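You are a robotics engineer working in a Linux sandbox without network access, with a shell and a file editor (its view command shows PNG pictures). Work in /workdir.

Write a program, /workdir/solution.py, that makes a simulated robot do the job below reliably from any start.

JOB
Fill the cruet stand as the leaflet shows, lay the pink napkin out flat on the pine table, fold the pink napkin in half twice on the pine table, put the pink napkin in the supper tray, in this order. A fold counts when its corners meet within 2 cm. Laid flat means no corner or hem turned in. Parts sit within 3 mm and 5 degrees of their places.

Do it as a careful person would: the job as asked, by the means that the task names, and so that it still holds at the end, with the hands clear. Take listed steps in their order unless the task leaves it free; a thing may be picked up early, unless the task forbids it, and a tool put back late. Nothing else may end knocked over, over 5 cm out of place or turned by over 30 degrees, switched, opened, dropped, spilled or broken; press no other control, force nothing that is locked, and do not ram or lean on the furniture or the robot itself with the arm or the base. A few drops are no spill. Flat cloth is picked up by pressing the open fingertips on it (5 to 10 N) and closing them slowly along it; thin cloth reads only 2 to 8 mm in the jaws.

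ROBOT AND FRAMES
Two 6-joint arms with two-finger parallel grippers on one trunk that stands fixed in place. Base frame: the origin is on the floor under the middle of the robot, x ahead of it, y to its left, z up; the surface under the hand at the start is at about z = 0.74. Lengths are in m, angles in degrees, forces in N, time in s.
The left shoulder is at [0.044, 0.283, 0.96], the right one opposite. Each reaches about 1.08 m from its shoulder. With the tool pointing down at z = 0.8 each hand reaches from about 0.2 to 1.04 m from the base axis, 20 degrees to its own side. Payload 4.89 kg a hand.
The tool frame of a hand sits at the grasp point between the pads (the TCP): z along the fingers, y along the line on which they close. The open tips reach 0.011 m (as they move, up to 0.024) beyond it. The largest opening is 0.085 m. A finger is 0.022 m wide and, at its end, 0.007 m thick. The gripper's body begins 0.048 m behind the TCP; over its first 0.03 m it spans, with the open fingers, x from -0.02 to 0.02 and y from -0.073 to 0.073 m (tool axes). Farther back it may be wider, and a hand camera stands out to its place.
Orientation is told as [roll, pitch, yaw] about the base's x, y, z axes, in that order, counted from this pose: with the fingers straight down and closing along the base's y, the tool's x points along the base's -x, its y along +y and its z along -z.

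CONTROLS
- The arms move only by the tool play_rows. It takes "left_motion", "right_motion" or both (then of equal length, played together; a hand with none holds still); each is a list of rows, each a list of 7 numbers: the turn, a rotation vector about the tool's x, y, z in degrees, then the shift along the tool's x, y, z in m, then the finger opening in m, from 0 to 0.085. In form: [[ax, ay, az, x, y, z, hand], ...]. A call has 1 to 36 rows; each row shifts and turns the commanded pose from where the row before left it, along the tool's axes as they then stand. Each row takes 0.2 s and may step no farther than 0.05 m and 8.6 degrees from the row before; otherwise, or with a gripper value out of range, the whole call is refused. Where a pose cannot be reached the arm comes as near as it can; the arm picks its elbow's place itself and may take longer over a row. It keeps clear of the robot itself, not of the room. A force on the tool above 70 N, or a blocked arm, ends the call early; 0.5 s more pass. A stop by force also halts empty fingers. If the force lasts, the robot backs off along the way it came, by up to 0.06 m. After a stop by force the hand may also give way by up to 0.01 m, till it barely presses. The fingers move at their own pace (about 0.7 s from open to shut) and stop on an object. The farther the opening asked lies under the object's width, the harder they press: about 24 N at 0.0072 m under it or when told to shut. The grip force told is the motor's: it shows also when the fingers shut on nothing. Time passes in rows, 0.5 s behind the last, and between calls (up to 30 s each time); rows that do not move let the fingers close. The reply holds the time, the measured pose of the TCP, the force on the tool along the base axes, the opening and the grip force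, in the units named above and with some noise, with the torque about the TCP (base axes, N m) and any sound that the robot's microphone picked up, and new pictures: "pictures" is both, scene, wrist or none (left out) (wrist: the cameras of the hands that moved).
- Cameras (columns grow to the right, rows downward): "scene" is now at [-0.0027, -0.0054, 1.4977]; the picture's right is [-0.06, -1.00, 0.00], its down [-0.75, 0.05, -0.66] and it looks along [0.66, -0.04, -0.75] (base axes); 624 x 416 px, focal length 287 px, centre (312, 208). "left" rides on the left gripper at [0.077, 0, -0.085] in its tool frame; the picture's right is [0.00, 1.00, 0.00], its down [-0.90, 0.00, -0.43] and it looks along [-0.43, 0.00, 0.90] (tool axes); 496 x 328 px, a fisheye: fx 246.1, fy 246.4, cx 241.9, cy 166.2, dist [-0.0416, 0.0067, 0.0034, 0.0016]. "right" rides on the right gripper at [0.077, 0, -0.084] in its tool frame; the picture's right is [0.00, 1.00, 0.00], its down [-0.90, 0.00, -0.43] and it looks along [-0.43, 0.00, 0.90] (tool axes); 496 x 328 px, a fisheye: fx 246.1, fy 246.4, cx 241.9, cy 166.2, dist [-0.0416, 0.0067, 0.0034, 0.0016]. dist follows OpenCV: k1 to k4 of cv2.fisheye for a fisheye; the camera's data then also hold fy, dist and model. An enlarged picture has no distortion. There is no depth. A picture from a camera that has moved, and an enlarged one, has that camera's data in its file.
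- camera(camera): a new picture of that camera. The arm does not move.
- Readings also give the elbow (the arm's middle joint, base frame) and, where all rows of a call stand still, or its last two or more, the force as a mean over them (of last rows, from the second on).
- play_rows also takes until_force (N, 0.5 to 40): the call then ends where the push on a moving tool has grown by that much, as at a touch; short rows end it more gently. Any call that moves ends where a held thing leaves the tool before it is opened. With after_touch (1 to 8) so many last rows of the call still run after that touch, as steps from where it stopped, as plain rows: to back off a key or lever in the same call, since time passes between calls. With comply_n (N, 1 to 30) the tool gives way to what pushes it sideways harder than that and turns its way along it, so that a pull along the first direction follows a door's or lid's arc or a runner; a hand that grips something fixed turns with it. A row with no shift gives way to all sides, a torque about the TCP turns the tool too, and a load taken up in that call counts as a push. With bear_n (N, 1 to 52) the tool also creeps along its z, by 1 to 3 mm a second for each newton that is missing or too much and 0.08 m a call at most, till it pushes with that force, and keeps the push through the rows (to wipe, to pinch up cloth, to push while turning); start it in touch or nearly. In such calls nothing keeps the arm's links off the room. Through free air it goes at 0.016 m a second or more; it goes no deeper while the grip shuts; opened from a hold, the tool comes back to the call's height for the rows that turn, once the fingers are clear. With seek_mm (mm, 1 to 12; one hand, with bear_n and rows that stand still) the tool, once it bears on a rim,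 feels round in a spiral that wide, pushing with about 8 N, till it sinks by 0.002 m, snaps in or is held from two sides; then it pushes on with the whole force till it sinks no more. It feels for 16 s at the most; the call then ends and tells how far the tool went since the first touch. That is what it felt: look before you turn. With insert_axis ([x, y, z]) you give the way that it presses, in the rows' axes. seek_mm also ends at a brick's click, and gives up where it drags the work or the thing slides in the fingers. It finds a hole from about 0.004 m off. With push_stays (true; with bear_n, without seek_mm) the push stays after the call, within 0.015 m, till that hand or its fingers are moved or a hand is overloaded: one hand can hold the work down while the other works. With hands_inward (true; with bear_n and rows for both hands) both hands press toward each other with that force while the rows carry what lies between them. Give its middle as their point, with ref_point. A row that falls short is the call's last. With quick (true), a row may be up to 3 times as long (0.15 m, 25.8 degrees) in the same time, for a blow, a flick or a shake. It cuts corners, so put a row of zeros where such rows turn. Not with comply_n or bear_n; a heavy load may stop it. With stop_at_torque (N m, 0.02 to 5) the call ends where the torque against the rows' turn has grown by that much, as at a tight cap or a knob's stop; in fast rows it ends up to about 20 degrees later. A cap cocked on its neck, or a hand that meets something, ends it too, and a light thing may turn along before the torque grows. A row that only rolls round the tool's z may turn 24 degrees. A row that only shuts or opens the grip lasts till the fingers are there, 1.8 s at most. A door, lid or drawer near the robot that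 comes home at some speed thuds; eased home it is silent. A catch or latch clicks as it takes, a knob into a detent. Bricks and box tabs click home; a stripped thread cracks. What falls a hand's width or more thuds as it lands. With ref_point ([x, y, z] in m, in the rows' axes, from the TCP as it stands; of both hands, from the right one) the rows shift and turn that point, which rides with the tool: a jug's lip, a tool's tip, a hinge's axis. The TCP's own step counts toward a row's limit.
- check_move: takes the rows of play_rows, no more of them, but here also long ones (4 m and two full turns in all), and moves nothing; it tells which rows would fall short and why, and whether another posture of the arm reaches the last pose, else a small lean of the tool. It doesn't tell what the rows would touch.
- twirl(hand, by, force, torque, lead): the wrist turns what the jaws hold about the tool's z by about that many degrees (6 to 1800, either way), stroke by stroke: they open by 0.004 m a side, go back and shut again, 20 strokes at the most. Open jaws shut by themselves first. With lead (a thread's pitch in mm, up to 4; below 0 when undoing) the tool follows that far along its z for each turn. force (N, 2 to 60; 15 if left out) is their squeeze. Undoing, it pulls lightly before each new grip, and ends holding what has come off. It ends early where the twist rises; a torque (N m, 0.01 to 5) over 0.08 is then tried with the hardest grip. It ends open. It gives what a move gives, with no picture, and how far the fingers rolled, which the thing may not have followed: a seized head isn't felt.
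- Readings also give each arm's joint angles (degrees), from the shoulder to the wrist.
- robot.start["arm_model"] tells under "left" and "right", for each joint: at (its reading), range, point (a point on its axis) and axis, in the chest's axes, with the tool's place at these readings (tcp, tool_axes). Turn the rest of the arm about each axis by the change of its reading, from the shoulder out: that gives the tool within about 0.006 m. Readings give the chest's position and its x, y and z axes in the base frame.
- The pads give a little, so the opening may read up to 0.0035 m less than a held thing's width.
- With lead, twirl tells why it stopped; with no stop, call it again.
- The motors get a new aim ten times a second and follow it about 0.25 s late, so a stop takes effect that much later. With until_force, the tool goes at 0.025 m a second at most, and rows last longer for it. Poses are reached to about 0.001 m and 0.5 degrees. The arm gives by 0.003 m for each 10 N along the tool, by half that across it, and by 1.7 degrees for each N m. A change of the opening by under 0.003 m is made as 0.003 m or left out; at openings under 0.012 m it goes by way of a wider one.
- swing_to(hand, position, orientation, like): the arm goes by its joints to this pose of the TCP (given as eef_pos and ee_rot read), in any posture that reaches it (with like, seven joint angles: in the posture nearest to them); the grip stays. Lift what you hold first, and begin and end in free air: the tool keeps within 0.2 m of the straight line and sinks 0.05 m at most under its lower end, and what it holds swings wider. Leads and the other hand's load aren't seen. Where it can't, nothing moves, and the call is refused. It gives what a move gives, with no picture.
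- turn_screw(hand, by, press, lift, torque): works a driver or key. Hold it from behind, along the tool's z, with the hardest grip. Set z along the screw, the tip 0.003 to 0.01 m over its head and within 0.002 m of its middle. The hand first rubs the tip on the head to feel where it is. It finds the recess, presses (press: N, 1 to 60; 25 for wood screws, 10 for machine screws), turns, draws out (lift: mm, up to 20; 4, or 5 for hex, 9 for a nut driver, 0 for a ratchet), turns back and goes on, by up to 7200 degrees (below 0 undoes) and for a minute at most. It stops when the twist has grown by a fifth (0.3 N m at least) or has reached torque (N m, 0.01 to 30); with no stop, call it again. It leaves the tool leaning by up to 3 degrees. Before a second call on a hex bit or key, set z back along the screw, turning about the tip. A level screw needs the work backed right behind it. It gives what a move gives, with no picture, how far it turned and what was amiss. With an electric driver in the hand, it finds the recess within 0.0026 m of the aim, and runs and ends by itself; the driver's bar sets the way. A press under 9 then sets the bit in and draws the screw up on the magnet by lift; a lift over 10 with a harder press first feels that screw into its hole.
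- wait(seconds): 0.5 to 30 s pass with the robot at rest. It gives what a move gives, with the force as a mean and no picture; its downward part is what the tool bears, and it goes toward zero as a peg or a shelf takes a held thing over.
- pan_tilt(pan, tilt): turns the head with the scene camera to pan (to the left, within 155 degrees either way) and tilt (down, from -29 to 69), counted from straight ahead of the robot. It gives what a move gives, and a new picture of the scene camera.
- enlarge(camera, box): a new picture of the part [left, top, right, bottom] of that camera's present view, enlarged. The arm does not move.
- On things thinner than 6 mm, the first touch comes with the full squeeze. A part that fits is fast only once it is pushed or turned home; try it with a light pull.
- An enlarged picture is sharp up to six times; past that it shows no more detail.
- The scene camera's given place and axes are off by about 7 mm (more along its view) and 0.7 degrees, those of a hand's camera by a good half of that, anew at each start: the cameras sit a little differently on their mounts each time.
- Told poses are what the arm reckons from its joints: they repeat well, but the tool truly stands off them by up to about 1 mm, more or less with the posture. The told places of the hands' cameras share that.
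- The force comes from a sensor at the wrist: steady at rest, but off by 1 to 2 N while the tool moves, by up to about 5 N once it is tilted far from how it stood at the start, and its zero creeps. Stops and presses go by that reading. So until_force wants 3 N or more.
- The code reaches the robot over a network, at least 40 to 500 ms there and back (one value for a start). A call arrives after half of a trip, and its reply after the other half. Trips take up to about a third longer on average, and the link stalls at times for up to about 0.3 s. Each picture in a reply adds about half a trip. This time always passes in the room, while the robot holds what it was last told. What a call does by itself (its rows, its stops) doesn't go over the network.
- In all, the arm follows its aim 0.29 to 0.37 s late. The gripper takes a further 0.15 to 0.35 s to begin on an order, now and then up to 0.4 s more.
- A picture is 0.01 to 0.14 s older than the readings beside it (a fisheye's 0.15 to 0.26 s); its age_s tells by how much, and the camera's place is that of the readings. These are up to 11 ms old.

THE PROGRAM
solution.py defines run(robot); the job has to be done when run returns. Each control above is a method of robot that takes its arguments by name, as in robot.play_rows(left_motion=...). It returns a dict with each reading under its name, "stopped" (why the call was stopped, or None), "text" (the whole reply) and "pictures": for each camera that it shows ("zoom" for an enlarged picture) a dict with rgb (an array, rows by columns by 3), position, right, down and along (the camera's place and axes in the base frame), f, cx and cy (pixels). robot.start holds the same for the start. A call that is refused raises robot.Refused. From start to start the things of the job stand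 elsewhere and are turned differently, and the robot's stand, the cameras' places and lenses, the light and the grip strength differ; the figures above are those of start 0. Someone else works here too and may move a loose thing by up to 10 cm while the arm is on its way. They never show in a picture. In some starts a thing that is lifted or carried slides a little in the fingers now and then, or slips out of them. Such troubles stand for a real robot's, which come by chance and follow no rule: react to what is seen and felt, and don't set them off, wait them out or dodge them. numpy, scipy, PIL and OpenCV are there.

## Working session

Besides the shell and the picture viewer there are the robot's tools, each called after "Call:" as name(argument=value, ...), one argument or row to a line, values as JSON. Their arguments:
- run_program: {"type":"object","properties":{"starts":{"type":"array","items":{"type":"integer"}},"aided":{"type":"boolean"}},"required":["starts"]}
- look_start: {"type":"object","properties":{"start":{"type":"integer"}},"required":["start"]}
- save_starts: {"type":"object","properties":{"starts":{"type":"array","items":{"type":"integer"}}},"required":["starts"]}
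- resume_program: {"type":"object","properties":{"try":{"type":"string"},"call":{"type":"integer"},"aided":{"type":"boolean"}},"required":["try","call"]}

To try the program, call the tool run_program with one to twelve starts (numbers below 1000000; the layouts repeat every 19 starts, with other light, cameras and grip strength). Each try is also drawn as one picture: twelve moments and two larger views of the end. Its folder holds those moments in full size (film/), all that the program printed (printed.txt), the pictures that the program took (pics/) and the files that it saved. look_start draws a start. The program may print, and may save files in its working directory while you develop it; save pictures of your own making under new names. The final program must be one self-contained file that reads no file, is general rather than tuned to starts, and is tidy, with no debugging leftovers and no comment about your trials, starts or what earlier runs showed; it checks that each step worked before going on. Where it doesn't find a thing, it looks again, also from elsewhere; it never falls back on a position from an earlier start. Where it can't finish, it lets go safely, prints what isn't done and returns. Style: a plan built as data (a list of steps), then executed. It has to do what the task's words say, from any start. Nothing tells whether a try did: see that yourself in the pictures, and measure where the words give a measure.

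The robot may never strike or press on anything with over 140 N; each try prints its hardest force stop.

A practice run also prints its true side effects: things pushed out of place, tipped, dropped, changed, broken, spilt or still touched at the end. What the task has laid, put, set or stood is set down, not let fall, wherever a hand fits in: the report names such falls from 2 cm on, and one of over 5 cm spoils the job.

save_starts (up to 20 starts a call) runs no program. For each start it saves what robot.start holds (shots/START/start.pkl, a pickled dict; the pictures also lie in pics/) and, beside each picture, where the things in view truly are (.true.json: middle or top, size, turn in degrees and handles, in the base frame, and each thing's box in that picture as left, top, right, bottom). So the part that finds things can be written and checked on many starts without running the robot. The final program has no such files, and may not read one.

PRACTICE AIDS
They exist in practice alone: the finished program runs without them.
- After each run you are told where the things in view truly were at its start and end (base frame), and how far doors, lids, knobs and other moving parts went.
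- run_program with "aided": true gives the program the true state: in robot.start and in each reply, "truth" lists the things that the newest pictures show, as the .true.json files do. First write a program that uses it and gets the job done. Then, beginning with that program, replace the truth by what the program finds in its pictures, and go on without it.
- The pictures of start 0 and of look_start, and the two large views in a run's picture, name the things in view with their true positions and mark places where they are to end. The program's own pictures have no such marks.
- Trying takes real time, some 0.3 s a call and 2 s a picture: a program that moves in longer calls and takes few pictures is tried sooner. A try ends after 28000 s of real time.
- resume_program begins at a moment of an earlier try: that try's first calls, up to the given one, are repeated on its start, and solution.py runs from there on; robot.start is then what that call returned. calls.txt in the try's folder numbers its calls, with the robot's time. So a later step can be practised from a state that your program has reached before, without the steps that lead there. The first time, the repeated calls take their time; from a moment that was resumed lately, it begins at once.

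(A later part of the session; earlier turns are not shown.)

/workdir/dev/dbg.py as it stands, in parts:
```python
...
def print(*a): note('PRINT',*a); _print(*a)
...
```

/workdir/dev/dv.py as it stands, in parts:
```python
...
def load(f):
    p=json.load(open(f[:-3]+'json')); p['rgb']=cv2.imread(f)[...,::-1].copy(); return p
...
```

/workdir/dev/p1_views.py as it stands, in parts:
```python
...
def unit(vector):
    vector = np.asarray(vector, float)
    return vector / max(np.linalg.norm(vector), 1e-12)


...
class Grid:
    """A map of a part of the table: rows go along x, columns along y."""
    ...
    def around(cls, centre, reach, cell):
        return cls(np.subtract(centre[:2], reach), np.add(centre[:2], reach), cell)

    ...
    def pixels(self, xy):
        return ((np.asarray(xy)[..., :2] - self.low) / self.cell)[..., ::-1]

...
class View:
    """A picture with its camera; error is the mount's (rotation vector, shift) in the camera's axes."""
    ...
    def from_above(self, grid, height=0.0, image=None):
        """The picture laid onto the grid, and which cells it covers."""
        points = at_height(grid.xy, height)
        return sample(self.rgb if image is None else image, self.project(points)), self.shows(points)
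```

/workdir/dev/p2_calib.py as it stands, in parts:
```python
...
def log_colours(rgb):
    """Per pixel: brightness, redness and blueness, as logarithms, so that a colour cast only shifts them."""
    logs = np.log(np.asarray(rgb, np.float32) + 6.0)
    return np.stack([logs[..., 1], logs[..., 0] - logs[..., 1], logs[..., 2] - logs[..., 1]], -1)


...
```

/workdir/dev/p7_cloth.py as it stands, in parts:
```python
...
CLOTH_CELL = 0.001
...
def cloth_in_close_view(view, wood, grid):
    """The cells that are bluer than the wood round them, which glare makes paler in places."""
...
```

View /workdir/tmp/m.png

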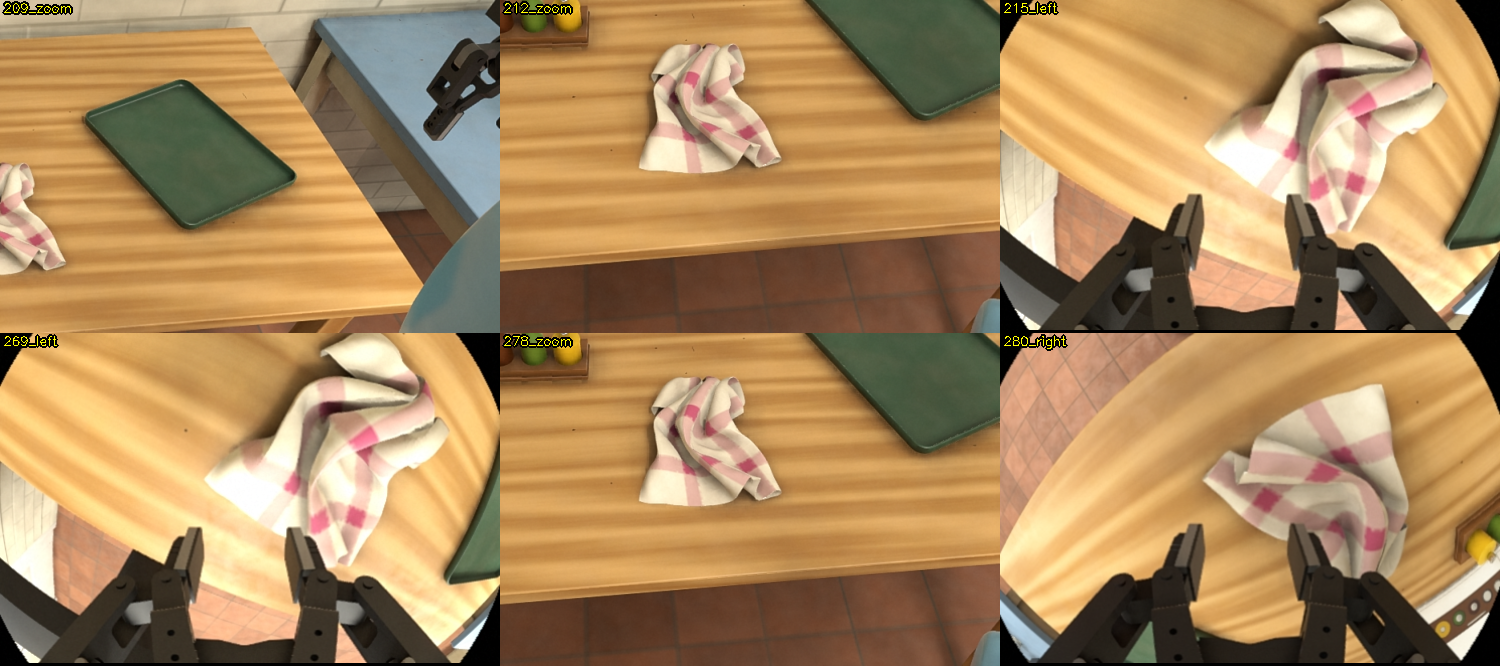

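```bash
cd /workdir && cat dev/ds.py | head -60; cat dev/mkstate.py; cat runs/069_start219/pics/215_left.json; grep -n "wood" dev/p[1-6]*.py; cat dev/mk.sh; cat dev/xr.py
```

```text
exec(open('/workdir/dev/dv.py').read())
def triplets(run):
    fs=sorted(glob.glob(f'/workdir/runs/{run}/pics/*_zoom.png')); out=[]
    num=lambda f:int(os.path.basename(f).split('_')[0])
    js=[json.load(open(f[:-3]+'json')) for f in fs]
    i=0
    while i+2<len(fs):
        if num(fs[i+2])-num(fs[i])==2 and all(j['position'][2]>1.4 for j in js[i:i+3]) and js[i]['cx']>js[i+1]['cx']>js[i+2]['cx'] and js[i]['cx']>500 and js[i+2]['cx']<150:
            out.append(fs[i:i+3]); i+=3
        else: i+=1
    return out
class FakeRig:
    def __init__(s,errors,pic): s.errors=errors; s.pic=pic
    def camera_now(s,c): return View(s.pic,s.errors['scene'])
def offline(run,k):
    st=pickle.load(open(f'/workdir/runs/{run}/state.pkl','rb'))
    pics=[load(f) for f in triplets(run)[k]]
    scene=Scene(FakeRig(st['errors'],pics[1])); scene.table=Frame(*st['table'])
    c=scene.table.corners(TABLE_HALF); scene.grid=Grid(c.min(0),c.max(0),0.004)
    return scene,Sight([View(p,st['errors']['scene']) for p in pics]),st
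def zoom_of(run,n):
    ns=[int(l.split()[0]) for l in open(f'/workdir/runs/{run}/moves.txt') if ' enlarge ' in l and l[0].isdigit()]
    fs=sorted(glob.glob(f'/workdir/runs/{run}/pics/*_zoom.png'))
    return fs[ns.index(n)] if n in ns and len(fs)==len(ns) else None
def picture_of(run,n):
    calls=[l.split() for l in open(f'/workdir/runs/{run}/moves.txt') if l[0].isdigit() and ' camera camera=' in l]
    cam=[c[3][7:] for c in calls if int(c[0])==n][0]
    ns=[int(c[0]) for c in calls if c[3][7:]==cam]
    fs=sorted(glob.glob(f'/workdir/runs/{run}/pics/*_{cam}.png'))
    return cam,fs[ns.index(n)-len(ns)]
exec(open('/workdir/dev/ds.py').read())
def note(*a): pass
run=sys.argv[1]; d=f'/workdir/runs/{run}/pics'
q={c:[f for f in sorted(glob.glob(f'{d}/*_{c}.png')) if not os.path.basename(f).startswith('000')] for c in ('scene','left','right','zoom')}
class R:
    errors={c:np.zeros(6) for c in HANDS+('scene',)}
    def picture(s,c): s.last=load(q[c].pop(0)); s.scene=s.last if c=='scene' else s.scene; return View(s.last,s.errors[c])
    def close_up(s,c,p): return View(load(q['zoom'].pop(0)),s.errors[c])
    def camera_now(s,c): return View(s.scene,s.errors[c])
    def turn_head(s,*a): q['scene'].pop(0)
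Scene.travel=Scene.park=lambda *a,**k:None
s=Scene(R()); survey(s); s.seated=list(PARTS)[:int(sys.argv[2]) if len(sys.argv)>2 else 6]; s.loose={k:v for k,v in s.loose.items() if k not in s.seated}
pickle.dump(dict(errors=s.rig.errors,table=tuple(s.table),wood=s.wood,**{k:getattr(s,k) and tuple(getattr(s,k)) for k in ('leaflet','tray','stand','bed','tray_home')},seated=s.seated,open_way=None,loose={}),open(f'/workdir/runs/{run}/state.pkl','wb'))
print(s.table,s.stand,s.tray,s.leaflet)
{"position": [0.6026, -0.0073, 0.9421], "right": [0.4915, -0.8708, -0.0032], "down": [-0.7868, -0.4456, 0.4272], "along": [-0.3735, -0.2074, -0.9041], "f": 246.1, "cx": 241.9, "cy": 166.2, "fy": 246.4, "dist": [-0.0416, 0.0067, 0.0034, 0.0016], "model": "fisheye", "age_s": 0.238}dev/p2_calib.py:11:def wood_colour(colours):
dev/p2_calib.py:23:def is_wood(tint):
dev/p2_calib.py:33:def bare_wood(view, grid):
dev/p2_calib.py:34:    """The brightness of the table as this view maps it, and the cells that show bare wood."""
dev/p2_calib.py:37:    wood = seen & is_wood(colours - wood_colour(colours[seen][::11]))
dev/p2_calib.py:38:    wood = seen & morph(wood, cv2.MORPH_CLOSE, 0.004 / grid.cell)
dev/p2_calib.py:39:    return colours[..., 0], morph(wood, cv2.MORPH_ERODE, 0.012 / grid.cell)
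dev/p2_calib.py:48:    maps = [bare_wood(view, grid) for view in views]
dev/p2_calib.py:78:        brightness, masks = zip(*(bare_wood(view, grid) for view in views))
dev/p4_find.py:7:    "wood": [(0.0, 0.0, 0.0), (-0.25, 0.07, -0.02), (0.2, -0.05, 0.06), (-0.4, -0.01, -0.08)],
dev/p4_find.py:93:def colour_shares(view, wood=None):
dev/p4_find.py:96:    tint = (colours - (wood_colour(colours[::5, ::5]) if wood is None else wood)) / TINT_SPREAD
dev/p4_find.py:154:    wood = morph(seen & is_wood(colours - wood_colour(colours[middle])), cv2.MORPH_CLOSE, 2)
dev/p4_find.py:155:    labels, count = ndimage.label(morph(wood, cv2.MORPH_OPEN, 7))
dev/p4_find.py:184:    evidence = sight.map(grid, ["tray"], 0.01) - sight.map(grid, ["wood"], 0.01)
dev/p4_find.py:194:    paper, wood = sight.map(grid, ["white"]) * allowed, sight.map(grid, ["wood"])
dev/p4_find.py:196:             (wood, 0.5, (-LEAFLET_HALF, -0.02), (LEAFLET_HALF, 0.0))]
dev/p4_find.py:440:    wood = ("walnut", "brown")
dev/p4_find.py:445:        return [(wood, 1.0, [stand_block(stand)])] + [((PARTS[name].colour,), 0.4, body) for name, body in zip(parts, bodies)]
dev/p4_find.py:447:    for place in blots(sight, grid, allowed, wood, 0.035, 3):
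dev/p4_find.py:468:    wood = np.array([sample(colour_shares(view)["wood"], view.project(points)) for view in views])
dev/p4_find.py:469:    profile = (wood * seen).sum((0, 2)) / np.maximum(seen.sum((0, 2)), 1)
dev/p5_scene.py:62:        self.wood = {}                                  # the table's colour in each hand's camera
dev/p5_scene.py:192:        self.wood = {hand: wood_colour(np.array([log_colours(view.rgb[::4, ::4]) for view in views_of(hand)])) for hand in HANDS}
dev/p5_scene.py:205:        return Sight([view], [colour_shares(view, self.wood[hand])]).without(finger_solids(self.rig.pose(hand)))
#!/bin/sh
cd /workdir; cat dev/p[0-9]_*.py dev/dbg.py "$@" > solution.py; python3 -c "import ast;ast.parse(open('/workdir/solution.py').read())"
def resumed(robot,base):
    rig=Rig.__new__(Rig); rig.robot=robot; rig.reading=robot.start
    st=_p.load(open(f'/workdir/runs/{base}/state.pkl','rb')); rig.errors=st['errors']
    robot.start=dict(_p.load(open('/workdir/shots/%d/start.pkl'%(START%19),'rb')))
    rig.reading=robot.wait(seconds=0.5); robot.start.update({k:v for k,v in rig.reading.items() if k!='pictures'})
    robot.start['pictures']={c:robot.camera(camera=c)['pictures'][c] for c in ('scene','left','right')}
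    rig.aim={h:rig.pose(h) for h in HANDS}; rig.lens=dict(robot.start['pictures'])
    scene=Scene(rig); scene.table=Frame(*st['table']); scene.wood=st['wood']; rig.bound=Frame(scene.table.to_base([0.0,TABLE_HALF[1]]),scene.table.yaw)
    for k in ('leaflet','tray','stand','bed'): setattr(scene,k,st[k] and Frame(*st[k]))
    scene.seated=list(st['seated']); scene.open_way=st.get('open_way')
    c=scene.table.corners(TABLE_HALF); scene.grid=Grid(c.min(0),c.max(0),0.004)
    return scene
def from_step(scene,words,instead=None):
    global FRESH_START
    k=[s.words for s in PLAN].index(words); state={'skip':True}
    def wrap_(i,s):
        def act(scene,*a):
            if i<k and state['skip']: return
            first=state['skip']; state['skip']=False
            (instead if first and instead else s.action)(scene,*a)
        return s._replace(action=act)
    plan=[wrap_(i,s) for i,s in enumerate(PLAN)]
    FRESH_START=plan[PLAN.index(FRESH_START)]
    print('undone',[s.words for s in carry_out(scene,plan)]); free_hands(scene)
```

```bash
cd /workdir && sed -n 290,358p dev/p8*.py; ls dev; grep -n "def show_corner" -A28 dev/*.py | head -60
```

```text
    return cloth


def find_napkin(scene):
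    """See the napkin; what hangs over the table's edge is first drawn back onto it."""
    for _ in range(4):
        cloth = see_napkin(scene)
        overhang = -scene.bed.to_local(cloth.outline)[:, 0].min()
        if overhang < 0.006:
            return cloth
        note("  overhang", overhang)
        start = Frame(cloth.centre, scene.bed.yaw)
        inside = ndimage.distance_transform_edt(cloth.mask) * cloth.grid.cell
        margin = min(0.8 * inside.max(), 0.05)
        places = start.to_local(cloth.grid.xy[inside >= margin])
        fingers = {HANDS[int(cloth.centre[1] < 0)]: (places[np.argmax(places[:, 0] - np.abs(places[:, 1]) / 2)], tool_axes(), 1.5 * margin)}
        slide_napkin(scene, cloth, fingers, start, Frame(start.to_base([overhang + 0.018, 0.0]), start.yaw))
    raise Trouble("the napkin hangs over the table's edge")


def check_folded(cloth, times):
    if not cloth.is_folded(times, 0.015 if times else MOST_CURL):
        raise Spoilt(f"the napkin does not lie {('flat', 'folded in half', 'folded in four')[times]}")
    return cloth


# ---------------------------------------------------------------- laying the napkin out

HANDS_APART = 0.225
LAYERED, NEARLY_FLAT = 0.65, 0.96       # shares of the napkin's area that lie open


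def pair_merit(cloth, left, right):
    """How likely two corners are to be the ends of one hem that lies open, and to lie well for the hands."""
    span = distance(left.tip, right.tip)
    if not 0.08 < span < NAPKIN + 0.02:
        return -1.0
    hem = hem_frame(left.tip, right.tip)
    depth = hem.to_local(cloth.outline)[:, 0]
    uncrossed = direction(hem.yaw)[0]
    whole = (span > NAPKIN - 0.014) * (1.2 + 0.5 * (min(left.merit, right.merit) > OPEN_CORNER))
    return (left.merit + right.merit + span + whole - 8 * min(depth.max(), -depth.min())
            + 0.6 * uncrossed + 0.4 * uncrossed * np.sign(depth.mean()) - 3 * max(-uncrossed - 0.1, 0.0))


def corners_on_table(scene, cloth):
    corners = [corner for corner in cloth.corners if scene.bed.to_local(corner.tip + 0.03 * corner.inward)[0] > -0.005]
    if len(corners) < 2:
        raise Trouble("the napkin shows no two corners")
    return corners


def pinch_pair(scene, cloth, left, right):
    """Pinch two corners, drawing the first one away if the other hand needs the room. Returns the axes for hanging."""
    rig = scene.rig
    way = -np.sign(hem_frame(left.tip, right.tip).to_local(cloth.centre)[0])
    outwards = {hand: unit([way, SIDE[hand]]) for hand in HANDS}
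    corners = {"left": left, "right": right}
    first, second = sorted(HANDS, key=lambda hand: -corners[hand].merit)
    axes = {first: pinch(scene, first, corners[first], outwards[first])}
    apart = corners[first].tip - corners[second].tip
    outward = heading(unit(apart) + [0, SIDE[first] * np.clip((0.26 - np.linalg.norm(apart)) / 0.06, 0.0, 1.0)])
    posts = scene.posts(cloth=False)

    def room(goal):
        pose = tips_at(goal, 0.035, axes[first])
        return min(0.015, room_left(hand_points(pose), posts), reach_to_spare(first, pose.position), scene.bed.to_local(goal)[0] - 0.03)

    def leaves_way_free(goal):
dbg.py
ds.py
dv.py
e1.py
e10.py
e11.py
e12.py
e13.py
e14.py
e15.py
e16.py
e17.py
e18.py
e19.py
e2.py
e20.py
e21.py
e22.py
e23.py
e24.py
e25.py
e26.py
e3.py
e4.py
e5.py
e6.py
e7.py
e8.py
e9.py
final.py
lay.py
lg.sh
mk.sh
mkstate.py
mont.py
names.py
p1_views.py
p2_calib.py
p3_robot.py
p4_find.py
p5_scene.py
p6_cruet.py
p7_cloth.py
p8_napkin.py
p9_plan.py
room.py
x1.py
x10.py
x11.py
x12.py
x13.py
x14.py
x15.py
x16.py
x17.py
x18.py
x19.py
x2.py
x3.py
x4.py
x5.py
x6.py
x7.py
x8.py
x9.py
xl2.py
xlib.py
xr.py
dev/dbg.py:62:def show_corner(view,grid,patch,corner,found):
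dev/dbg.py-63-    im=np.ascontiguousarray(cv2.resize(view.from_above(grid,0.002)[0],None,fx=2,fy=2)); px=lambda p:tuple(np.round(2*grid.pixels(p)+0.5).astype(int))
dev/dbg.py-64-    if patch is not None:
dev/dbg.py-65-        for p in patch.outline[::4]: cv2.circle(im,px(p),0,(0,0,255),-1)
dev/dbg.py-66-    cv2.circle(im,px(corner.tip),3,(255,255,0),1)
dev/dbg.py-67-    if found: cv2.line(im,px(found.tip),px(found.tip+0.012*found.inward),(0,120,0),1)
dev/dbg.py-68-    c=np.array((truth('pink napkin') or {}).get('own_corners',[[0,0,0]]))
dev/dbg.py-69-    for p in c: cv2.circle(im,px(p),4,(255,0,0),1)
dev/dbg.py-70-    keep('corner',im[::-1,::-1]); near=c[np.linalg.norm(c[:,:2]-corner.tip,axis=1)<0.045]
dev/dbg.py-71-    note('  corner seen-expected',found and mm(found.tip-corner.tip),'true-expected',mm(near-[*corner.tip,0.74]))
dev/dbg.py-72-def gauge(scene,tag):
dev/dbg.py-73-    if truth('pink napkin'):
dev/dbg.py-74-        scene.rig.robot.enlarge(camera='scene',box=[200,100,460,300]); n=truth('pink napkin'); note('  TRUE',tag,mm(np.array(n['own_corners'])-[0,0,0.74]),'gaps',_gaps(n),'top',n['top_z'],'tips',[mm(p.position+p.axes[:,2]*0.0245-[0,0,0.74]) for p in map(scene.rig.pose,HANDS)])
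dev/dbg.py-75-TRIES=4
dev/dbg.py-76-_note=note
dev/dbg.py-77-def note(*a):
dev/dbg.py-78-    _note(*a)
dev/dbg.py-79-    if _t.time()-_t0>2700 and a[0]=='STEP' or _t.time()-_t0>3000 and a[0]=='  front': _note('TIMEOUT'); raise RuntimeError('too long')
```

```bash
cd /workdir && cat dev/dv.py; python3 dev/mkstate.py 069_start219; cat > dev/e27.py <<'E'
exec(open('/workdir/dev/ds.py').read())
def note(*a): pass
run='069_start219'
st=pickle.load(open(f'runs/{run}/state.pkl','rb'))
print(st['wood'], st['errors'])
v=View(load(f'runs/{run}/pics/215_left.png'),st['errors']['left'])
tip=np.array([0.518,-0.013])
grid=Grid.around(tip,0.08,CLOTH_CELL)
m=cloth_in_close_view(v,st['wood']['left'],grid)
rgb,_=v.from_above(grid,0.002)
tint,seen=v.from_above(grid,0.002,log_colours(cv2.GaussianBlur(v.rgb,(0,0),0.6))-st['wood']['left'])
ims=[np.clip(rgb,0,255).astype(np.uint8),np.dstack([m*255]*3).astype(np.uint8)]+[np.dstack([np.clip(128+tint[...,k]*200,0,255)]*3).astype(np.uint8) for k in (0,1,2)]
cv2.imwrite('tmp/m.png',cv2.resize(np.hstack(ims),None,fx=2,fy=2,interpolation=cv2.INTER_NEAREST)[...,::-1])
for d in (-0.03,-0.02,-0.01,0,0.01,0.02,0.03,0.04):
    p=tip+d*unit([1,-0.9]); px=np.round(grid.pixels(p)).astype(int); print(d,rgb[px[1],px[0]],tint[px[1],px[0]].round(2))
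E
python3 dev/e27.py; grep -n "def log_colours" -A8 dev/p*.py
```

```text
import sys,glob,json,time,os,pickle
for f in sorted(glob.glob('/workdir/dev/p[0-9]_*.py')): exec(compile(open(f).read(),f,'exec'))
np.set_printoptions(precision=4,suppress=True,linewidth=160)
def load(f):
    p=json.load(open(f[:-3]+'json')); p['rgb']=cv2.imread(f)[...,::-1].copy(); return p
def save(f,rgb): cv2.imwrite(f,np.clip(rgb,0,255).astype(np.uint8)[...,::-1])
def things(f):
    t=json.load(open(f)); t=t['things'] if isinstance(t,dict) else t
    d={}
    for x in t: d.setdefault(x['name'],{}).update(x)
    return d
def note(*a): print(*a)
def keep(name,rgb): save(f'/workdir/tmp/{name}.png',rgb)
def draw_cloth(view,c,extra=()):
    im=np.ascontiguousarray(view.from_above(c.grid,0.002)[0]); px=lambda p:tuple(np.round(c.grid.pixels(p)).astype(int))
    for p in c.outline[::4]: cv2.circle(im,px(p),0,(0,0,255),-1)
    for k in c.corners: cv2.line(im,px(k.tip),px(k.tip+0.02*k.inward),(0,120,0),1)
    for p in extra: cv2.circle(im,px(np.array(p)),3,(255,0,0),1)
    im=np.ascontiguousarray(im[::-1,::-1]); H,W=im.shape[:2]
    for k in c.corners: x,y=px(k.tip-0.012*k.inward); cv2.putText(im,f'{k.merit:.2f}',(W-x-15,H-y+4),0,0.45,(0,0,0),1,cv2.LINE_AA)
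    return im
def mm(v): return np.round(np.asarray(v)*1000).astype(int).tolist()
Frame(centre=array([ 0.7494, -0.07  ]), yaw=np.float64(-0.02065009981672849)) Frame(centre=array([0.7857, 0.1727]), yaw=266.9824717958579) Frame(centre=array([ 0.7391, -0.3681]), yaw=21.0) Frame(centre=array([0.8911, 0.1719]), yaw=-92.0)
{'left': array([ 5.1417,  0.2499, -0.5051], dtype=float32), 'right': array([ 5.0499,  0.2552, -0.4969], dtype=float32)} {'left': array([ 0.0002, -0.0025, -0.0001,  0.0004,  0.001 , -0.0074]), 'right': array([-0.0025,  0.0036,  0.0018, -0.0013,  0.0029, -0.0042]), 'scene': array([-0.0074,  0.0013, -0.0022, -0.0012, -0.0002,  0.0013])}
-0.03 [240.     185.5215 119.0732] [0.11 0.   0.08]
-0.02 [249.4062 196.4189 128.8877] [ 0.17 -0.02  0.1 ]
-0.01 [254.9414 215.6602 146.3438] [ 0.26 -0.09  0.13]
0 [244.5    208.7578 152.6602] [ 0.25 -0.11  0.21]
0.01 [251.9688 237.3984 200.6094] [ 0.35 -0.19  0.34]
0.02 [253.1016 242.6484 206.3984] [ 0.37 -0.21  0.35]
0.03 [255.     254.6445 226.5625] [ 0.42 -0.25  0.39]
0.04 [237.4727 196.1953 171.7578] [ 0.17 -0.07  0.38]
dev/p2_calib.py:5:def log_colours(rgb):
dev/p2_calib.py-6-    """Per pixel: brightness, redness and blueness, as logarithms, so that a colour cast only shifts them."""
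dev/p2_calib.py-7-    logs = np.log(np.asarray(rgb, np.float32) + 6.0)
dev/p2_calib.py-8-    return np.stack([logs[..., 1], logs[..., 0] - logs[..., 1], logs[..., 2] - logs[..., 1]], -1)
dev/p2_calib.py-9-
dev/p2_calib.py-10-
dev/p2_calib.py-11-def wood_colour(colours):
dev/p2_calib.py-12-    """The commonest warm colour among these, which is the pine table's."""
dev/p2_calib.py-13-    colours = colours.reshape(-1, 3)
```

View /workdir/tmp/m.png

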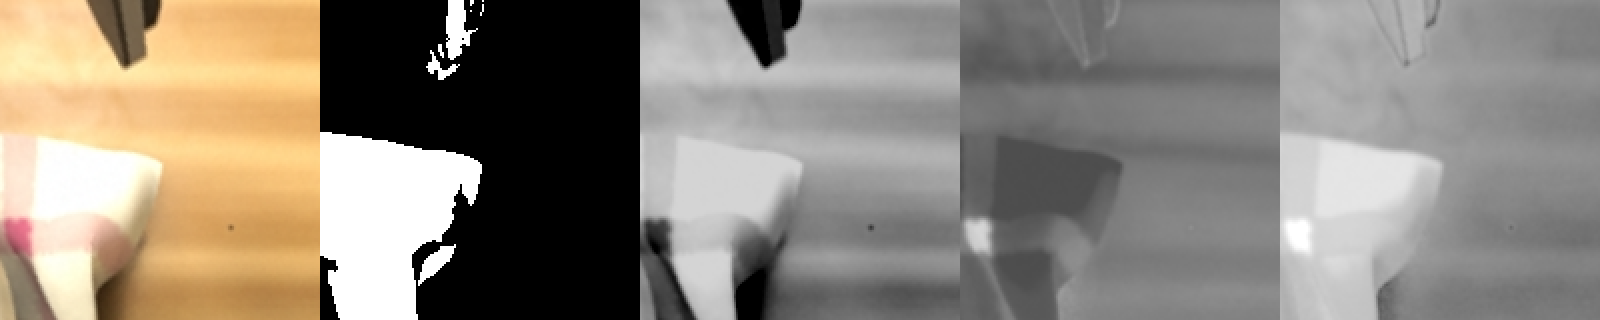

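```bash
cd /workdir && cat dev/p6*.py | sed -n 1,330p
```

```text
# ---------------------------------------------------------------- handling the parts

LOOK_HEIGHT, CARRY_HEIGHT = 0.155, 0.122
GRIP_PLAY, RELEASE_PLAY = 0.02, 0.008
FALLEN_PITCH = -30

# The pitch and roll with which a hand may take a fallen part; only the first lets it turn the part upright.
FALLEN_LEANS = ((FALLEN_PITCH, 0), (0, 0), (-15, 0), (15, 0), (30, 0), (0, 15), (0, -15))


class Hold(namedtuple("Hold", "name hand width foot axes")):
    """A part in the fingers: their opening, and the part's foot and axes in the tool's frame."""

    @classmethod
    def of(cls, rig, name, hand, stance):
        pose = rig.pose(hand)
        return cls(name, hand, pose.opening, pose.axes.T @ (stance.foot - pose.position), pose.axes.T @ stance.axes)

    def stance(self, rig):
        pose = rig.pose(self.hand)
        return Stance(pose.position + pose.axes @ self.foot, pose.axes @ self.axes)

    def lasts(self, rig):
        return abs(rig.width(self.hand) - self.width) < 0.005

    def standing(self, foot, axes):
        """The pose nearest to these axes in which the part stands upright with its foot at this point."""
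        top = axes @ self.axes[:, 2]
        axes = turn_about(np.cross(top, [0, 0, 1]), np.degrees(np.arccos(min(top[2], 1.0)))) @ axes
        return Pose(foot - axes @ self.foot, axes)


def grip_pose(shape, foot, yaw, pitch, play):
    axes = tool_axes(yaw, pitch)
    tips = foot + [0, 0, shape.tips + 0.011 * abs(np.sin(np.radians(pitch)))]
    return Pose(tips - axes[:, 2] * fingertip(shape.held), axes, shape.held + play)


def best_grip(rig, hand, shape, foot, pitch, play, posts):
    """(merit, pose) of the way round to hold a part at this place that leaves the hand the most room."""
    options = [(-1.0, None)]
    for yaw in range(-120, 121, 10):
        pose = grip_pose(shape, foot, yaw, pitch, play)
        if rig.spare(hand, raised(pose, CARRY_HEIGHT + 0.01)) > 0.004:
            room = room_left(hand_points(pose), posts)
            options.append((min(room, 0.008) + 0.1 * min(room, 0.025) - 1e-5 * abs(yaw) - 2e-4 * abs(pitch), pose))
    return max(options, key=lambda option: option[0])


def best_seating(scene, name, hand, pitch):
    """(merit, pose) of the hand that holds the part in its place."""
    posts = scene.posts(without=[name, "mustard pot"] if PARTS[name].shape is LID else [name])
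    return best_grip(scene.rig, hand, PARTS[name].shape, foot_in(scene.stand, name), pitch, RELEASE_PLAY, posts)


def best_taking(scene, name, hand, pitch):
    """(merit, pose) of the hand that takes the part where it stands."""
    return best_grip(scene.rig, hand, PARTS[name].shape, scene.loose[name].foot, pitch, GRIP_PLAY, scene.posts(without=[name]))


def choose_grip(scene, name):
    """The hand and its poses for taking the part, if it is on the table, and for setting it into the stand."""
    options = []
    for hand, pitch in itertools.product(HANDS, (0, -15, -28)):
        put = best_seating(scene, name, hand, pitch)
        take = best_taking(scene, name, hand, pitch) if name in scene.loose else put
        options.append((min(take[0], put[0]), hand, take[1], put[1]))
        if options[-1][0] > 0.004:
            break
    merit, *choice = max(options, key=lambda option: option[0])
    if merit < -0.02:
        raise Trouble(f"no hand can reach both the {name} and its place")
    return choice


def hand_edges(scene, hand, points, solids=()):
    """The edges in a close-up of these points from the hand's camera."""
    rig = scene.rig
    return Edges(rig.close_up(hand, points), [*finger_solids(rig.pose(hand)), *solids])


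def close_on(scene, name, hand, pose, width):
    """Go down to the pose by feel, and close the fingers on the part, which has this width there."""
    rig = scene.rig
    if rig.move({hand: [pose]}, until_force=4):
        raise Trouble(f"the fingers met something on their way down to the {name}")
    rig.grip({hand: 0.0})
    rig.go({hand: [Pose()]})
    note("grip", name, rig.width(hand))
    if abs(rig.width(hand) - width + 0.001) > 0.004:
        raise Trouble(f"the fingers did not close on the {name}")


def take_part(scene, name, hand, pose):
    """Look at the upright part from close by, close the fingers on it and note how it sits in them."""
    rig, shape, foot = scene.rig, PARTS[name].shape, scene.loose[name].foot
    height = shape.profile[-1][1]
    scene.park(set(HANDS) - {hand})
    scene.travel({hand: pose._replace(position=at_height(pose.position, LOOK_HEIGHT), opening=0.07)})
    edges = hand_edges(scene, hand, box_around(foot, 0.04, height))
    seen, support = fit_part(edges, POT_OUTSIDE if shape is POT else shape, foot, 0.012)
    note("look", name, seen, support)
    if support < 0.6:
        scene.ruled_out[name].append(scene.loose[name])
        raise Trouble(f"the {name} is not where it was")
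    if shape is POT and shows_mouth(edges.view, seen) == scene.pot_upturned:
        scene.pot_upturned = not scene.pot_upturned
        raise Trouble(f"the {name} stands the other way up")
    pose = pose._replace(position=pose.position + seen - foot)
    above = pose.position + [0, 0, height - shape.tips + 0.008]
    rig.go({hand: [pose._replace(position=at_height(above, LOOK_HEIGHT))]})
    rig.go({hand: [Pose(np.maximum(above, at_height(above, 0.13)))]})
    close_on(scene, name, hand, pose, shape.held)
    edges = hand_edges(scene, hand, box_around(seen, 0.03, height))
    foot, support = fit_part(edges, POT_OUTSIDE if scene.pot_upturned else shape, seen, 0.005)
    note("held", name, foot, support, mm(foot - seen))
    if support < 0.5:
        raise Trouble(f"the {name} does not sit well in the fingers")
    del scene.loose[name]
    scene.hold = Hold.of(rig, name, hand, Stance(foot))


def set_on_table(scene, keep_free=()):
    """Stand the held part on the freest spot near the hand, away from the places to keep free, and let it go with the hand unturned."""
    rig, hold, posts = scene.rig, scene.hold, np.vstack([scene.posts(), posts_at(keep_free, 0.0, 0.0)])
    hand = hold.hand

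    def holding(spot, height):
        return hold.standing(at_height(spot, height), tool_axes())._replace(opening=0.0)

    def merit(spot):
        low, high = holding(spot, 0.0), holding(spot, CARRY_HEIGHT)
        return (min(rig.spare(hand, pose) for pose in (low, high, high._replace(axes=tool_axes()))) > 0.02,
                min(room_left(hand_points(low._replace(opening=0.07)), posts), 0.025)
                + room_left(at_height([spot], 0.0), posts) - 0.02 * distance(spot, rig.aim[hand].position[:2]))

    spots = Grid((0.45, -0.3), (0.85, 0.55), 0.03).xy.reshape(-1, 2)
    spot = max(spots[scene.is_open_table(spots, 0.08) & ~scene.tray.holds(spots, TRAY_HALF)], key=merit)
    rig.go({hand: [raised(rig.aim[hand], max(TABLE_Z + CARRY_HEIGHT - hold.stance(rig).foot[2], 0.0))]}, speed=0.15)
    over = holding(spot, CARRY_HEIGHT)
    scene.travel({hand: over._replace(axes=tool_axes())}, load=hold.foot[2])
    rig.go({hand: [over, holding(spot, 0.025)]}, speed=0.12)
    rig.move({hand: [holding(spot, -0.01)]}, until_force=4)
    note("set on table", hold.stance(rig))
    scene.hold, scene.loose[hold.name] = None, Stance(at_height(spot, 0.0))
    rig.let_go([hand], 0.07)
    rig.move({hand: [raised(rig.aim[hand], CARRY_HEIGHT)]})


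def lay_down(scene, name):
    """Take the pot that stands on its head, and lay it on its side with its mouth toward the robot."""
    grips = {hand: best_taking(scene, name, hand, FALLEN_PITCH) for hand in HANDS}
    hand = max(HANDS, key=lambda hand: grips[hand][0])
    merit, pose = grips[hand]
    if merit < 0:
        raise Trouble(f"there is no room to turn the {name} over")
    take_part(scene, name, hand, pose)
    radius, height = POT.profile[1]
    turn = turn_about([0, 0, 1], yaw_of(pose.axes))
    far_side = scene.hold.stance(scene.rig).foot + turn @ [radius, 0, height / 2]
    scene.hold = Hold.of(scene.rig, name, hand, Stance(far_side, turn @ turn_about([0, 1, 0], -90)))
    scene.pot_upturned = False
    set_on_table(scene)
    scene.loose[name] = Stance.fallen(POT, Frame(scene.loose[name].foot[:2], 180.0))
    scene.lift_hands([hand])


def fallen_grip(hand, shape, stance, pitch, roll):
    """The pose for taking a fallen part by its waist; at a pitch below zero the hand leans over its top."""
    radius, length = shape.profile[1]
    yaw = -SIDE[hand] * np.clip(-SIDE[hand] * heading(-stance.axes[:, 2]), -150, 179)
    axes = tool_axes(yaw, pitch, roll)
    waist = stance.foot + 0.6 * length * stance.axes[:, 2]
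    tips = waist + axes[:, 2] * (radius - 0.009) / -axes[2, 2]
    return Pose(tips - axes[:, 2] * fingertip(2 * radius), axes, 2 * radius + 0.024)


def clear_the_way(scene, points):
    """Set aside the upright parts that stand where a hand with these points has to go."""
    for name, stance in list(scene.loose.items()):
        if not stance.lies() and room_left(points, part_posts(PARTS[name].shape, stance)) < 0.006:
            hand, taking, _ = choose_grip(scene, name)
            take_part(scene, name, hand, taking)
            set_on_table(scene, points[:, :2])


def choose_fallen_grip(scene, name):
    """The hand and the pose for taking a fallen part, and whether they can turn it upright. Room counts before that."""
    stance, fixed, posts = scene.loose[name], scene.posts(without=scene.loose), scene.posts(without=[name])
    options = []
    for hand, lean in itertools.product(HANDS, FALLEN_LEANS):
        pose = fallen_grip(hand, PARTS[name].shape, stance, *lean)
        spare, points = scene.rig.spare(hand, raised(pose, CARRY_HEIGHT)), hand_points(pose)
        aligned = direction(yaw_of(pose.axes)) @ -stance.axes[:2, 2]
        options.append(((min(spare, 0.004), min(room_left(points, fixed), 0.0), min(room_left(points, posts), 0.0),
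                         -FALLEN_LEANS.index(lean), min(spare, 0.05) + 0.025 * aligned), hand, pose, lean == FALLEN_LEANS[0]))
    merit, *choice = max(options, key=lambda option: option[0])
    note("fallen grip", merit, choice)
    if merit[0] < 0:
        raise Trouble(f"no hand can reach the fallen {name}")
    return choice


def sight_fallen(scene, name):
    """Look at the fallen part from close by. Returns whether it lies there."""
    rig, expected = scene.rig, scene.loose[name]
    middle = at_height(expected.foot + 0.03 * expected.axes[:, 2], LOOK_HEIGHT)
    hand = max(HANDS, key=lambda hand: reach_to_spare(hand, middle))
    scene.park(set(HANDS) - {hand})
    scene.travel({hand: rig.off_the_wall(hand, Pose(middle, tool_axes(wrap(heading(expected.axes[:, 2]) + 90, 180)), WIDE_OPEN))})
    sight = scene.hand_sight(hand, rig.close_up(hand, box_around(middle, 0.11, 0.06))).without(stand_contents(scene.stand, scene.seated))
    stance = find_part(sight, Grid.around(middle, 0.08, 0.004), True, name, [], FAINT_MATCH)
    note("fallen", expected, stance)
    if not stance or not stance.lies():
        scene.ruled_out[name].append(expected)
        return False
    if PARTS[name].shape is POT and stance.axes[:, 2] @ expected.axes[:, 2] < 0:
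        stance = stance.end_for_end(POT.profile[1][1])
    scene.loose[name] = stance
    return True


def take_fallen(scene, name, hand, pose):
    """Close the fingers on the fallen part. Returns how it lies once they have drawn it into line."""
    rig, shape = scene.rig, PARTS[name].shape
    clear_the_way(scene, hand_points(pose))
    scene.park(set(HANDS) - {hand})
    scene.travel({hand: raised(pose, CARRY_HEIGHT)})
    rig.go({hand: [raised(pose, CARRY_HEIGHT), raised(pose, 0.09)]}, speed=0.12)
    close_on(scene, name, hand, pose, 2 * shape.profile[1][0])
    stance, aligned = scene.loose.pop(name), Frame(rig.tips(hand)[:2], yaw_of(pose.axes) + 180)
    body = aligned.to_local(stance.foot + stance.axes[:, 2] * shape.profile[1][1] / 2)
    return Stance.fallen(shape, Frame(aligned.to_base([body[0], 0.0]), aligned.yaw))


def stand_up(scene, name):
    """Turn a fallen part upright. Where the hand has no room to lean over it, it is first laid in the open, top toward the robot."""
    shape = PARTS[name].shape
    for _ in range(2):
        if not sight_fallen(scene, name):
            return
        hand, pose, turns_upright = choose_fallen_grip(scene, name)
        stance = take_fallen(scene, name, hand, pose)
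        underside = Stance(at_height(stance.foot + stance.axes[:, 2] * shape.profile[-1][1] / 2, 0.0))
        scene.hold = Hold.of(scene.rig, name, hand, stance if turns_upright else underside)
        set_on_table(scene)
        if turns_upright:
            return
        body = scene.loose[name].foot[:2] + [(shape.profile[-1][1] - shape.profile[1][1]) / 2, 0.0]
        scene.loose[name] = Stance.fallen(shape, Frame(body, 180.0))


# ---------------------------------------------------------------- filling the stand

def sight_place(scene, reach):
    """Where the held part's foot is to go, as the hand's camera sees it now; or None."""
    hold = scene.hold
    if not hold.lasts(scene.rig):
        raise Trouble(f"the {hold.name} has slipped out of the fingers")
    part, solids = PARTS[hold.name], part_solids(PARTS[hold.name].shape, *hold.stance(scene.rig))
    if part.shape is LID:
        pot = foot_in(scene.stand, "mustard pot")
        seen, support = fit_part(hand_edges(scene, hold.hand, box_around(pot, 0.04, 0.05), solids), POT, pot, reach, STAND_TOP)
        note("hole", hold.name, seen, support)
        return at_height(seen, part.seat) if support > 0.6 else None
    near = Frame(scene.stand.to_base([np.clip(part.hole, -0.04, 0.04), 0.0]), scene.stand.yaw)
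    solids += stand_contents(scene.stand, scene.seated)
    edges = hand_edges(scene, hold.hand, at_height(near.corners((0.095, 0.045)), STAND_TOP), solids)
    stand, support = refit_stand(edges, scene.stand, reach)
    note("hole", hold.name, foot_in(stand, hold.name), stand.yaw, support)
    if support < 0.55:
        return None
    scene.stand = stand
    return foot_in(stand, hold.name)


def set_in_place(scene, axes):
    """Carry the held part over its place, with the tool about in these axes, and lower it until it stands there."""
    rig, name, hand = scene.rig, scene.hold.name, scene.hold.hand
    part, goal = PARTS[name], foot_in(scene.stand, name)
    depth = 0.006 if part.shape is LID else STAND_TOP - part.seat

    def holding(height):
        return {hand: [scene.hold.standing(goal + [0, 0, height], axes)]}

    def way_left():
        return scene.hold.stance(rig).foot[2] - goal[2]

    rig.go({hand: [raised(rig.aim[hand], CARRY_HEIGHT)]}, speed=0.15)
    scene.travel({hand: holding(CARRY_HEIGHT - part.seat)[hand][0]}, load=scene.hold.foot[2])
    goal = sight_place(scene, 0.01)
    if goal is None:
        raise Trouble("the stand is not where it was")
    rig.go(holding(CARRY_HEIGHT - part.seat), speed=0.12)
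    rig.go(holding(depth + 0.03), speed=0.12)
    rig.settle([hand])
    again = sight_place(scene, 0.004)
    goal = goal if again is None else again
    rig.go(holding(depth + 0.015), speed=0.06)
    rig.settle([hand])
    rig.move(holding(-0.005), speed=0.01, until_force=4)
    note("down", name, scene.hold.stance(rig).foot - goal)
    if way_left() > depth - 0.003:
        rig.move({hand: [Pose()] * 3}, bear_n=8, seek_mm=3, insert_axis=(rig.aim[hand].axes.T @ [0, 0, -1]).tolist())
        note("sought", name, scene.hold.stance(rig).foot - goal, rig.reading["text"][:600])
    elif way_left() > 0.002:
        rig.move({hand: [raised(rig.aim[hand], -way_left() - 0.003)]}, speed=0.01, until_force=8)
        note("pushed", name, scene.hold.stance(rig).foot - goal)
    if way_left() > max(depth - 0.002, 0.006):
        raise Trouble(f"the {name} does not go into its place")
    scene.hold = None
    rig.grip({hand: part.shape.held + RELEASE_PLAY})
    rig.go({hand: [Pose()]})
    rig.persist({hand: [Pose(at_height(rig.aim[hand].position, LOOK_HEIGHT + 0.01))]}, speed=0.12)


def is_in_place(scene, name, hand, pose):
    """Whether the hand's camera sees the part in its place, from over this pose or else from another side."""
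    part, goal = PARTS[name], foot_in(scene.stand, name)
    for turn in np.copysign([0, 40, 80], -yaw_of(pose.axes)):
        over = Pose(at_height(pose.position, LOOK_HEIGHT + 0.01), turn_about([0, 0, 1], turn) @ pose.axes, 0.07)
        if turn and min(room_left(hand_points(over), scene.posts()), scene.rig.spare(hand, over)) < 0.012:
            break
        scene.travel({hand: over})
        edges = hand_edges(scene, hand, box_around(goal, 0.035, part.seat + part.shape.profile[-1][1]))
        seen, support = fit_part(edges, part.shape, goal, 0.005, STAND_TOP - part.seat)
        note("seated", name, seen - goal, support)
        if support > 0.65 and distance(seen, goal) < 0.004:
```

```bash
cd /workdir && sed -n 330,420p dev/p6*.py; cut -c1-110 runs/069_start217/calls.txt | sed -n 85,150p | tr '\n' ';'; ls runs/069_start217/pics | grep png | tr '\n' ' ' | cut -c1-900
```

```text
        if support > 0.65 and distance(seen, goal) < 0.004:
            return True
    return False


def seat_part(scene, name):
    if name not in scene.loose or scene.stand.holds(scene.loose[name].foot, STAND_HALF):
        hand, _, seating = choose_grip(scene, name)
        if is_in_place(scene, name, hand, seating):
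            scene.loose.pop(name, None)
            scene.seated.append(name)
            return
        scene.look_over(name, "stand", "tray")
    if scene.pot_upturned and not scene.loose[name].lies():
        lay_down(scene, name)
    if scene.loose[name].lies():
        stand_up(scene, name)
        scene.look_over(name, "stand", "tray")
        if scene.loose[name].lies():
            raise Trouble(f"the {name} does not stand upright")
    hand, taking, seating = choose_grip(scene, name)
    take_part(scene, name, hand, taking)
    set_in_place(scene, seating.axes)
    if not is_in_place(scene, name, hand, seating):
        raise Trouble(f"the {name} does not sit in its place")
    scene.seated.append(name)
85 166.6 s enlarge;86 168.2 s play_rows;87 169.4 s play_rows;88 171.3 s play_rows;89 189.4 s play_rows;90 191.6 s play_rows;91 194.1 s play_rows;92 196.2 s play_rows;93 198.0 s play_rows;94 199.7 s play_rows;95 201.2 s play_rows;96 202.7 s play_rows;97 203.7 s play_rows;98 207.9 s play_rows;99 208.1 s enlarge;100 208.5 s enlarge;101 208.9 s enlarge;102 215.4 s play_rows;103 215.7 s enlarge;104 217.6 s play_rows;105 218.7 s play_rows;106 221.2 s play_rows;107 222.6 s play_rows;108 223.7 s play_rows;109 223.9 s enlarge;110 226.1 s play_rows;111 228.6 s play_rows;112 228.8 s enlarge;113 230.2 s play_rows;114 231.7 s play_rows;115 232.9 s play_rows;116 233.2 s enlarge;117 234.8 s play_rows;118 236.1 s play_rows;119 240.1 s play_rows;120 241.6 s play_rows;121 242.7 s play_rows;122 244.1 s play_rows;123 246.2 s play_rows;124 246.5 s enlarge;125 249.7 s play_rows;126 249.9 s enlarge;127 251.9 s play_rows;128 252.9 s play_rows;129 255.4 s play_rows;130 256.9 s play_rows;131 258.0 s play_rows;132 258.2 s enlarge;133 260.3 s play_rows;134 263.6 s play_rows;135 263.8 s enlarge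;136 265.2 s play_rows;137 266.7 s play_rows;138 268.0 s play_rows;139 268.2 s enlarge;140 269.8 s play_rows;141 271.1 s play_rows;142 274.9 s play_rows;143 276.4 s play_rows;144 277.4 s play_rows;145 278.9 s play_rows;146 281.1 s play_rows;147 281.3 s enlarge;148 285.0 s play_rows;149 285.2 s enlarge;150 287.2 s play_rows;000_left.png 000_right.png 000_scene.png 004_scene.png 006_left.png 007_right.png 010_left.png 011_right.png 013_left.png 014_right.png 017_left.png 018_right.png 022_zoom.png 023_zoom.png 024_zoom.png 026_scene.png 027_zoom.png 028_zoom.png 029_zoom.png 032_zoom.png 039_zoom.png 043_zoom.png 048_zoom.png 058_zoom.png 060_zoom.png 068_zoom.png 072_zoom.png 076_zoom.png 086_zoom.png 088_zoom.png 095_zoom.png 099_zoom.png 103_zoom.png 120_zoom.png 121_zoom.png 122_zoom.png 125_zoom.png 131_zoom.png 135_zoom.png 139_zoom.png 148_zoom.png 150_zoom.png 157_zoom.png 160_zoom.png 164_zoom.png 173_zoom.png 176_zoom.png 182_zoom.png 186_zoom.png 190_zoom.png 199_zoom.png 201_zoom.png 207_zoom.png 211_zoom.png 215_zoom.png 224_zoom.png 227_zoom.png 228_zoom.png 229_zoom.png 231_zoom.png 240_zoom.png 241_zoom.png 242_zoom.png 246_zoom.png 248_left.png 257_zoom.png 259_right.png 268_right.png 285_zo
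```

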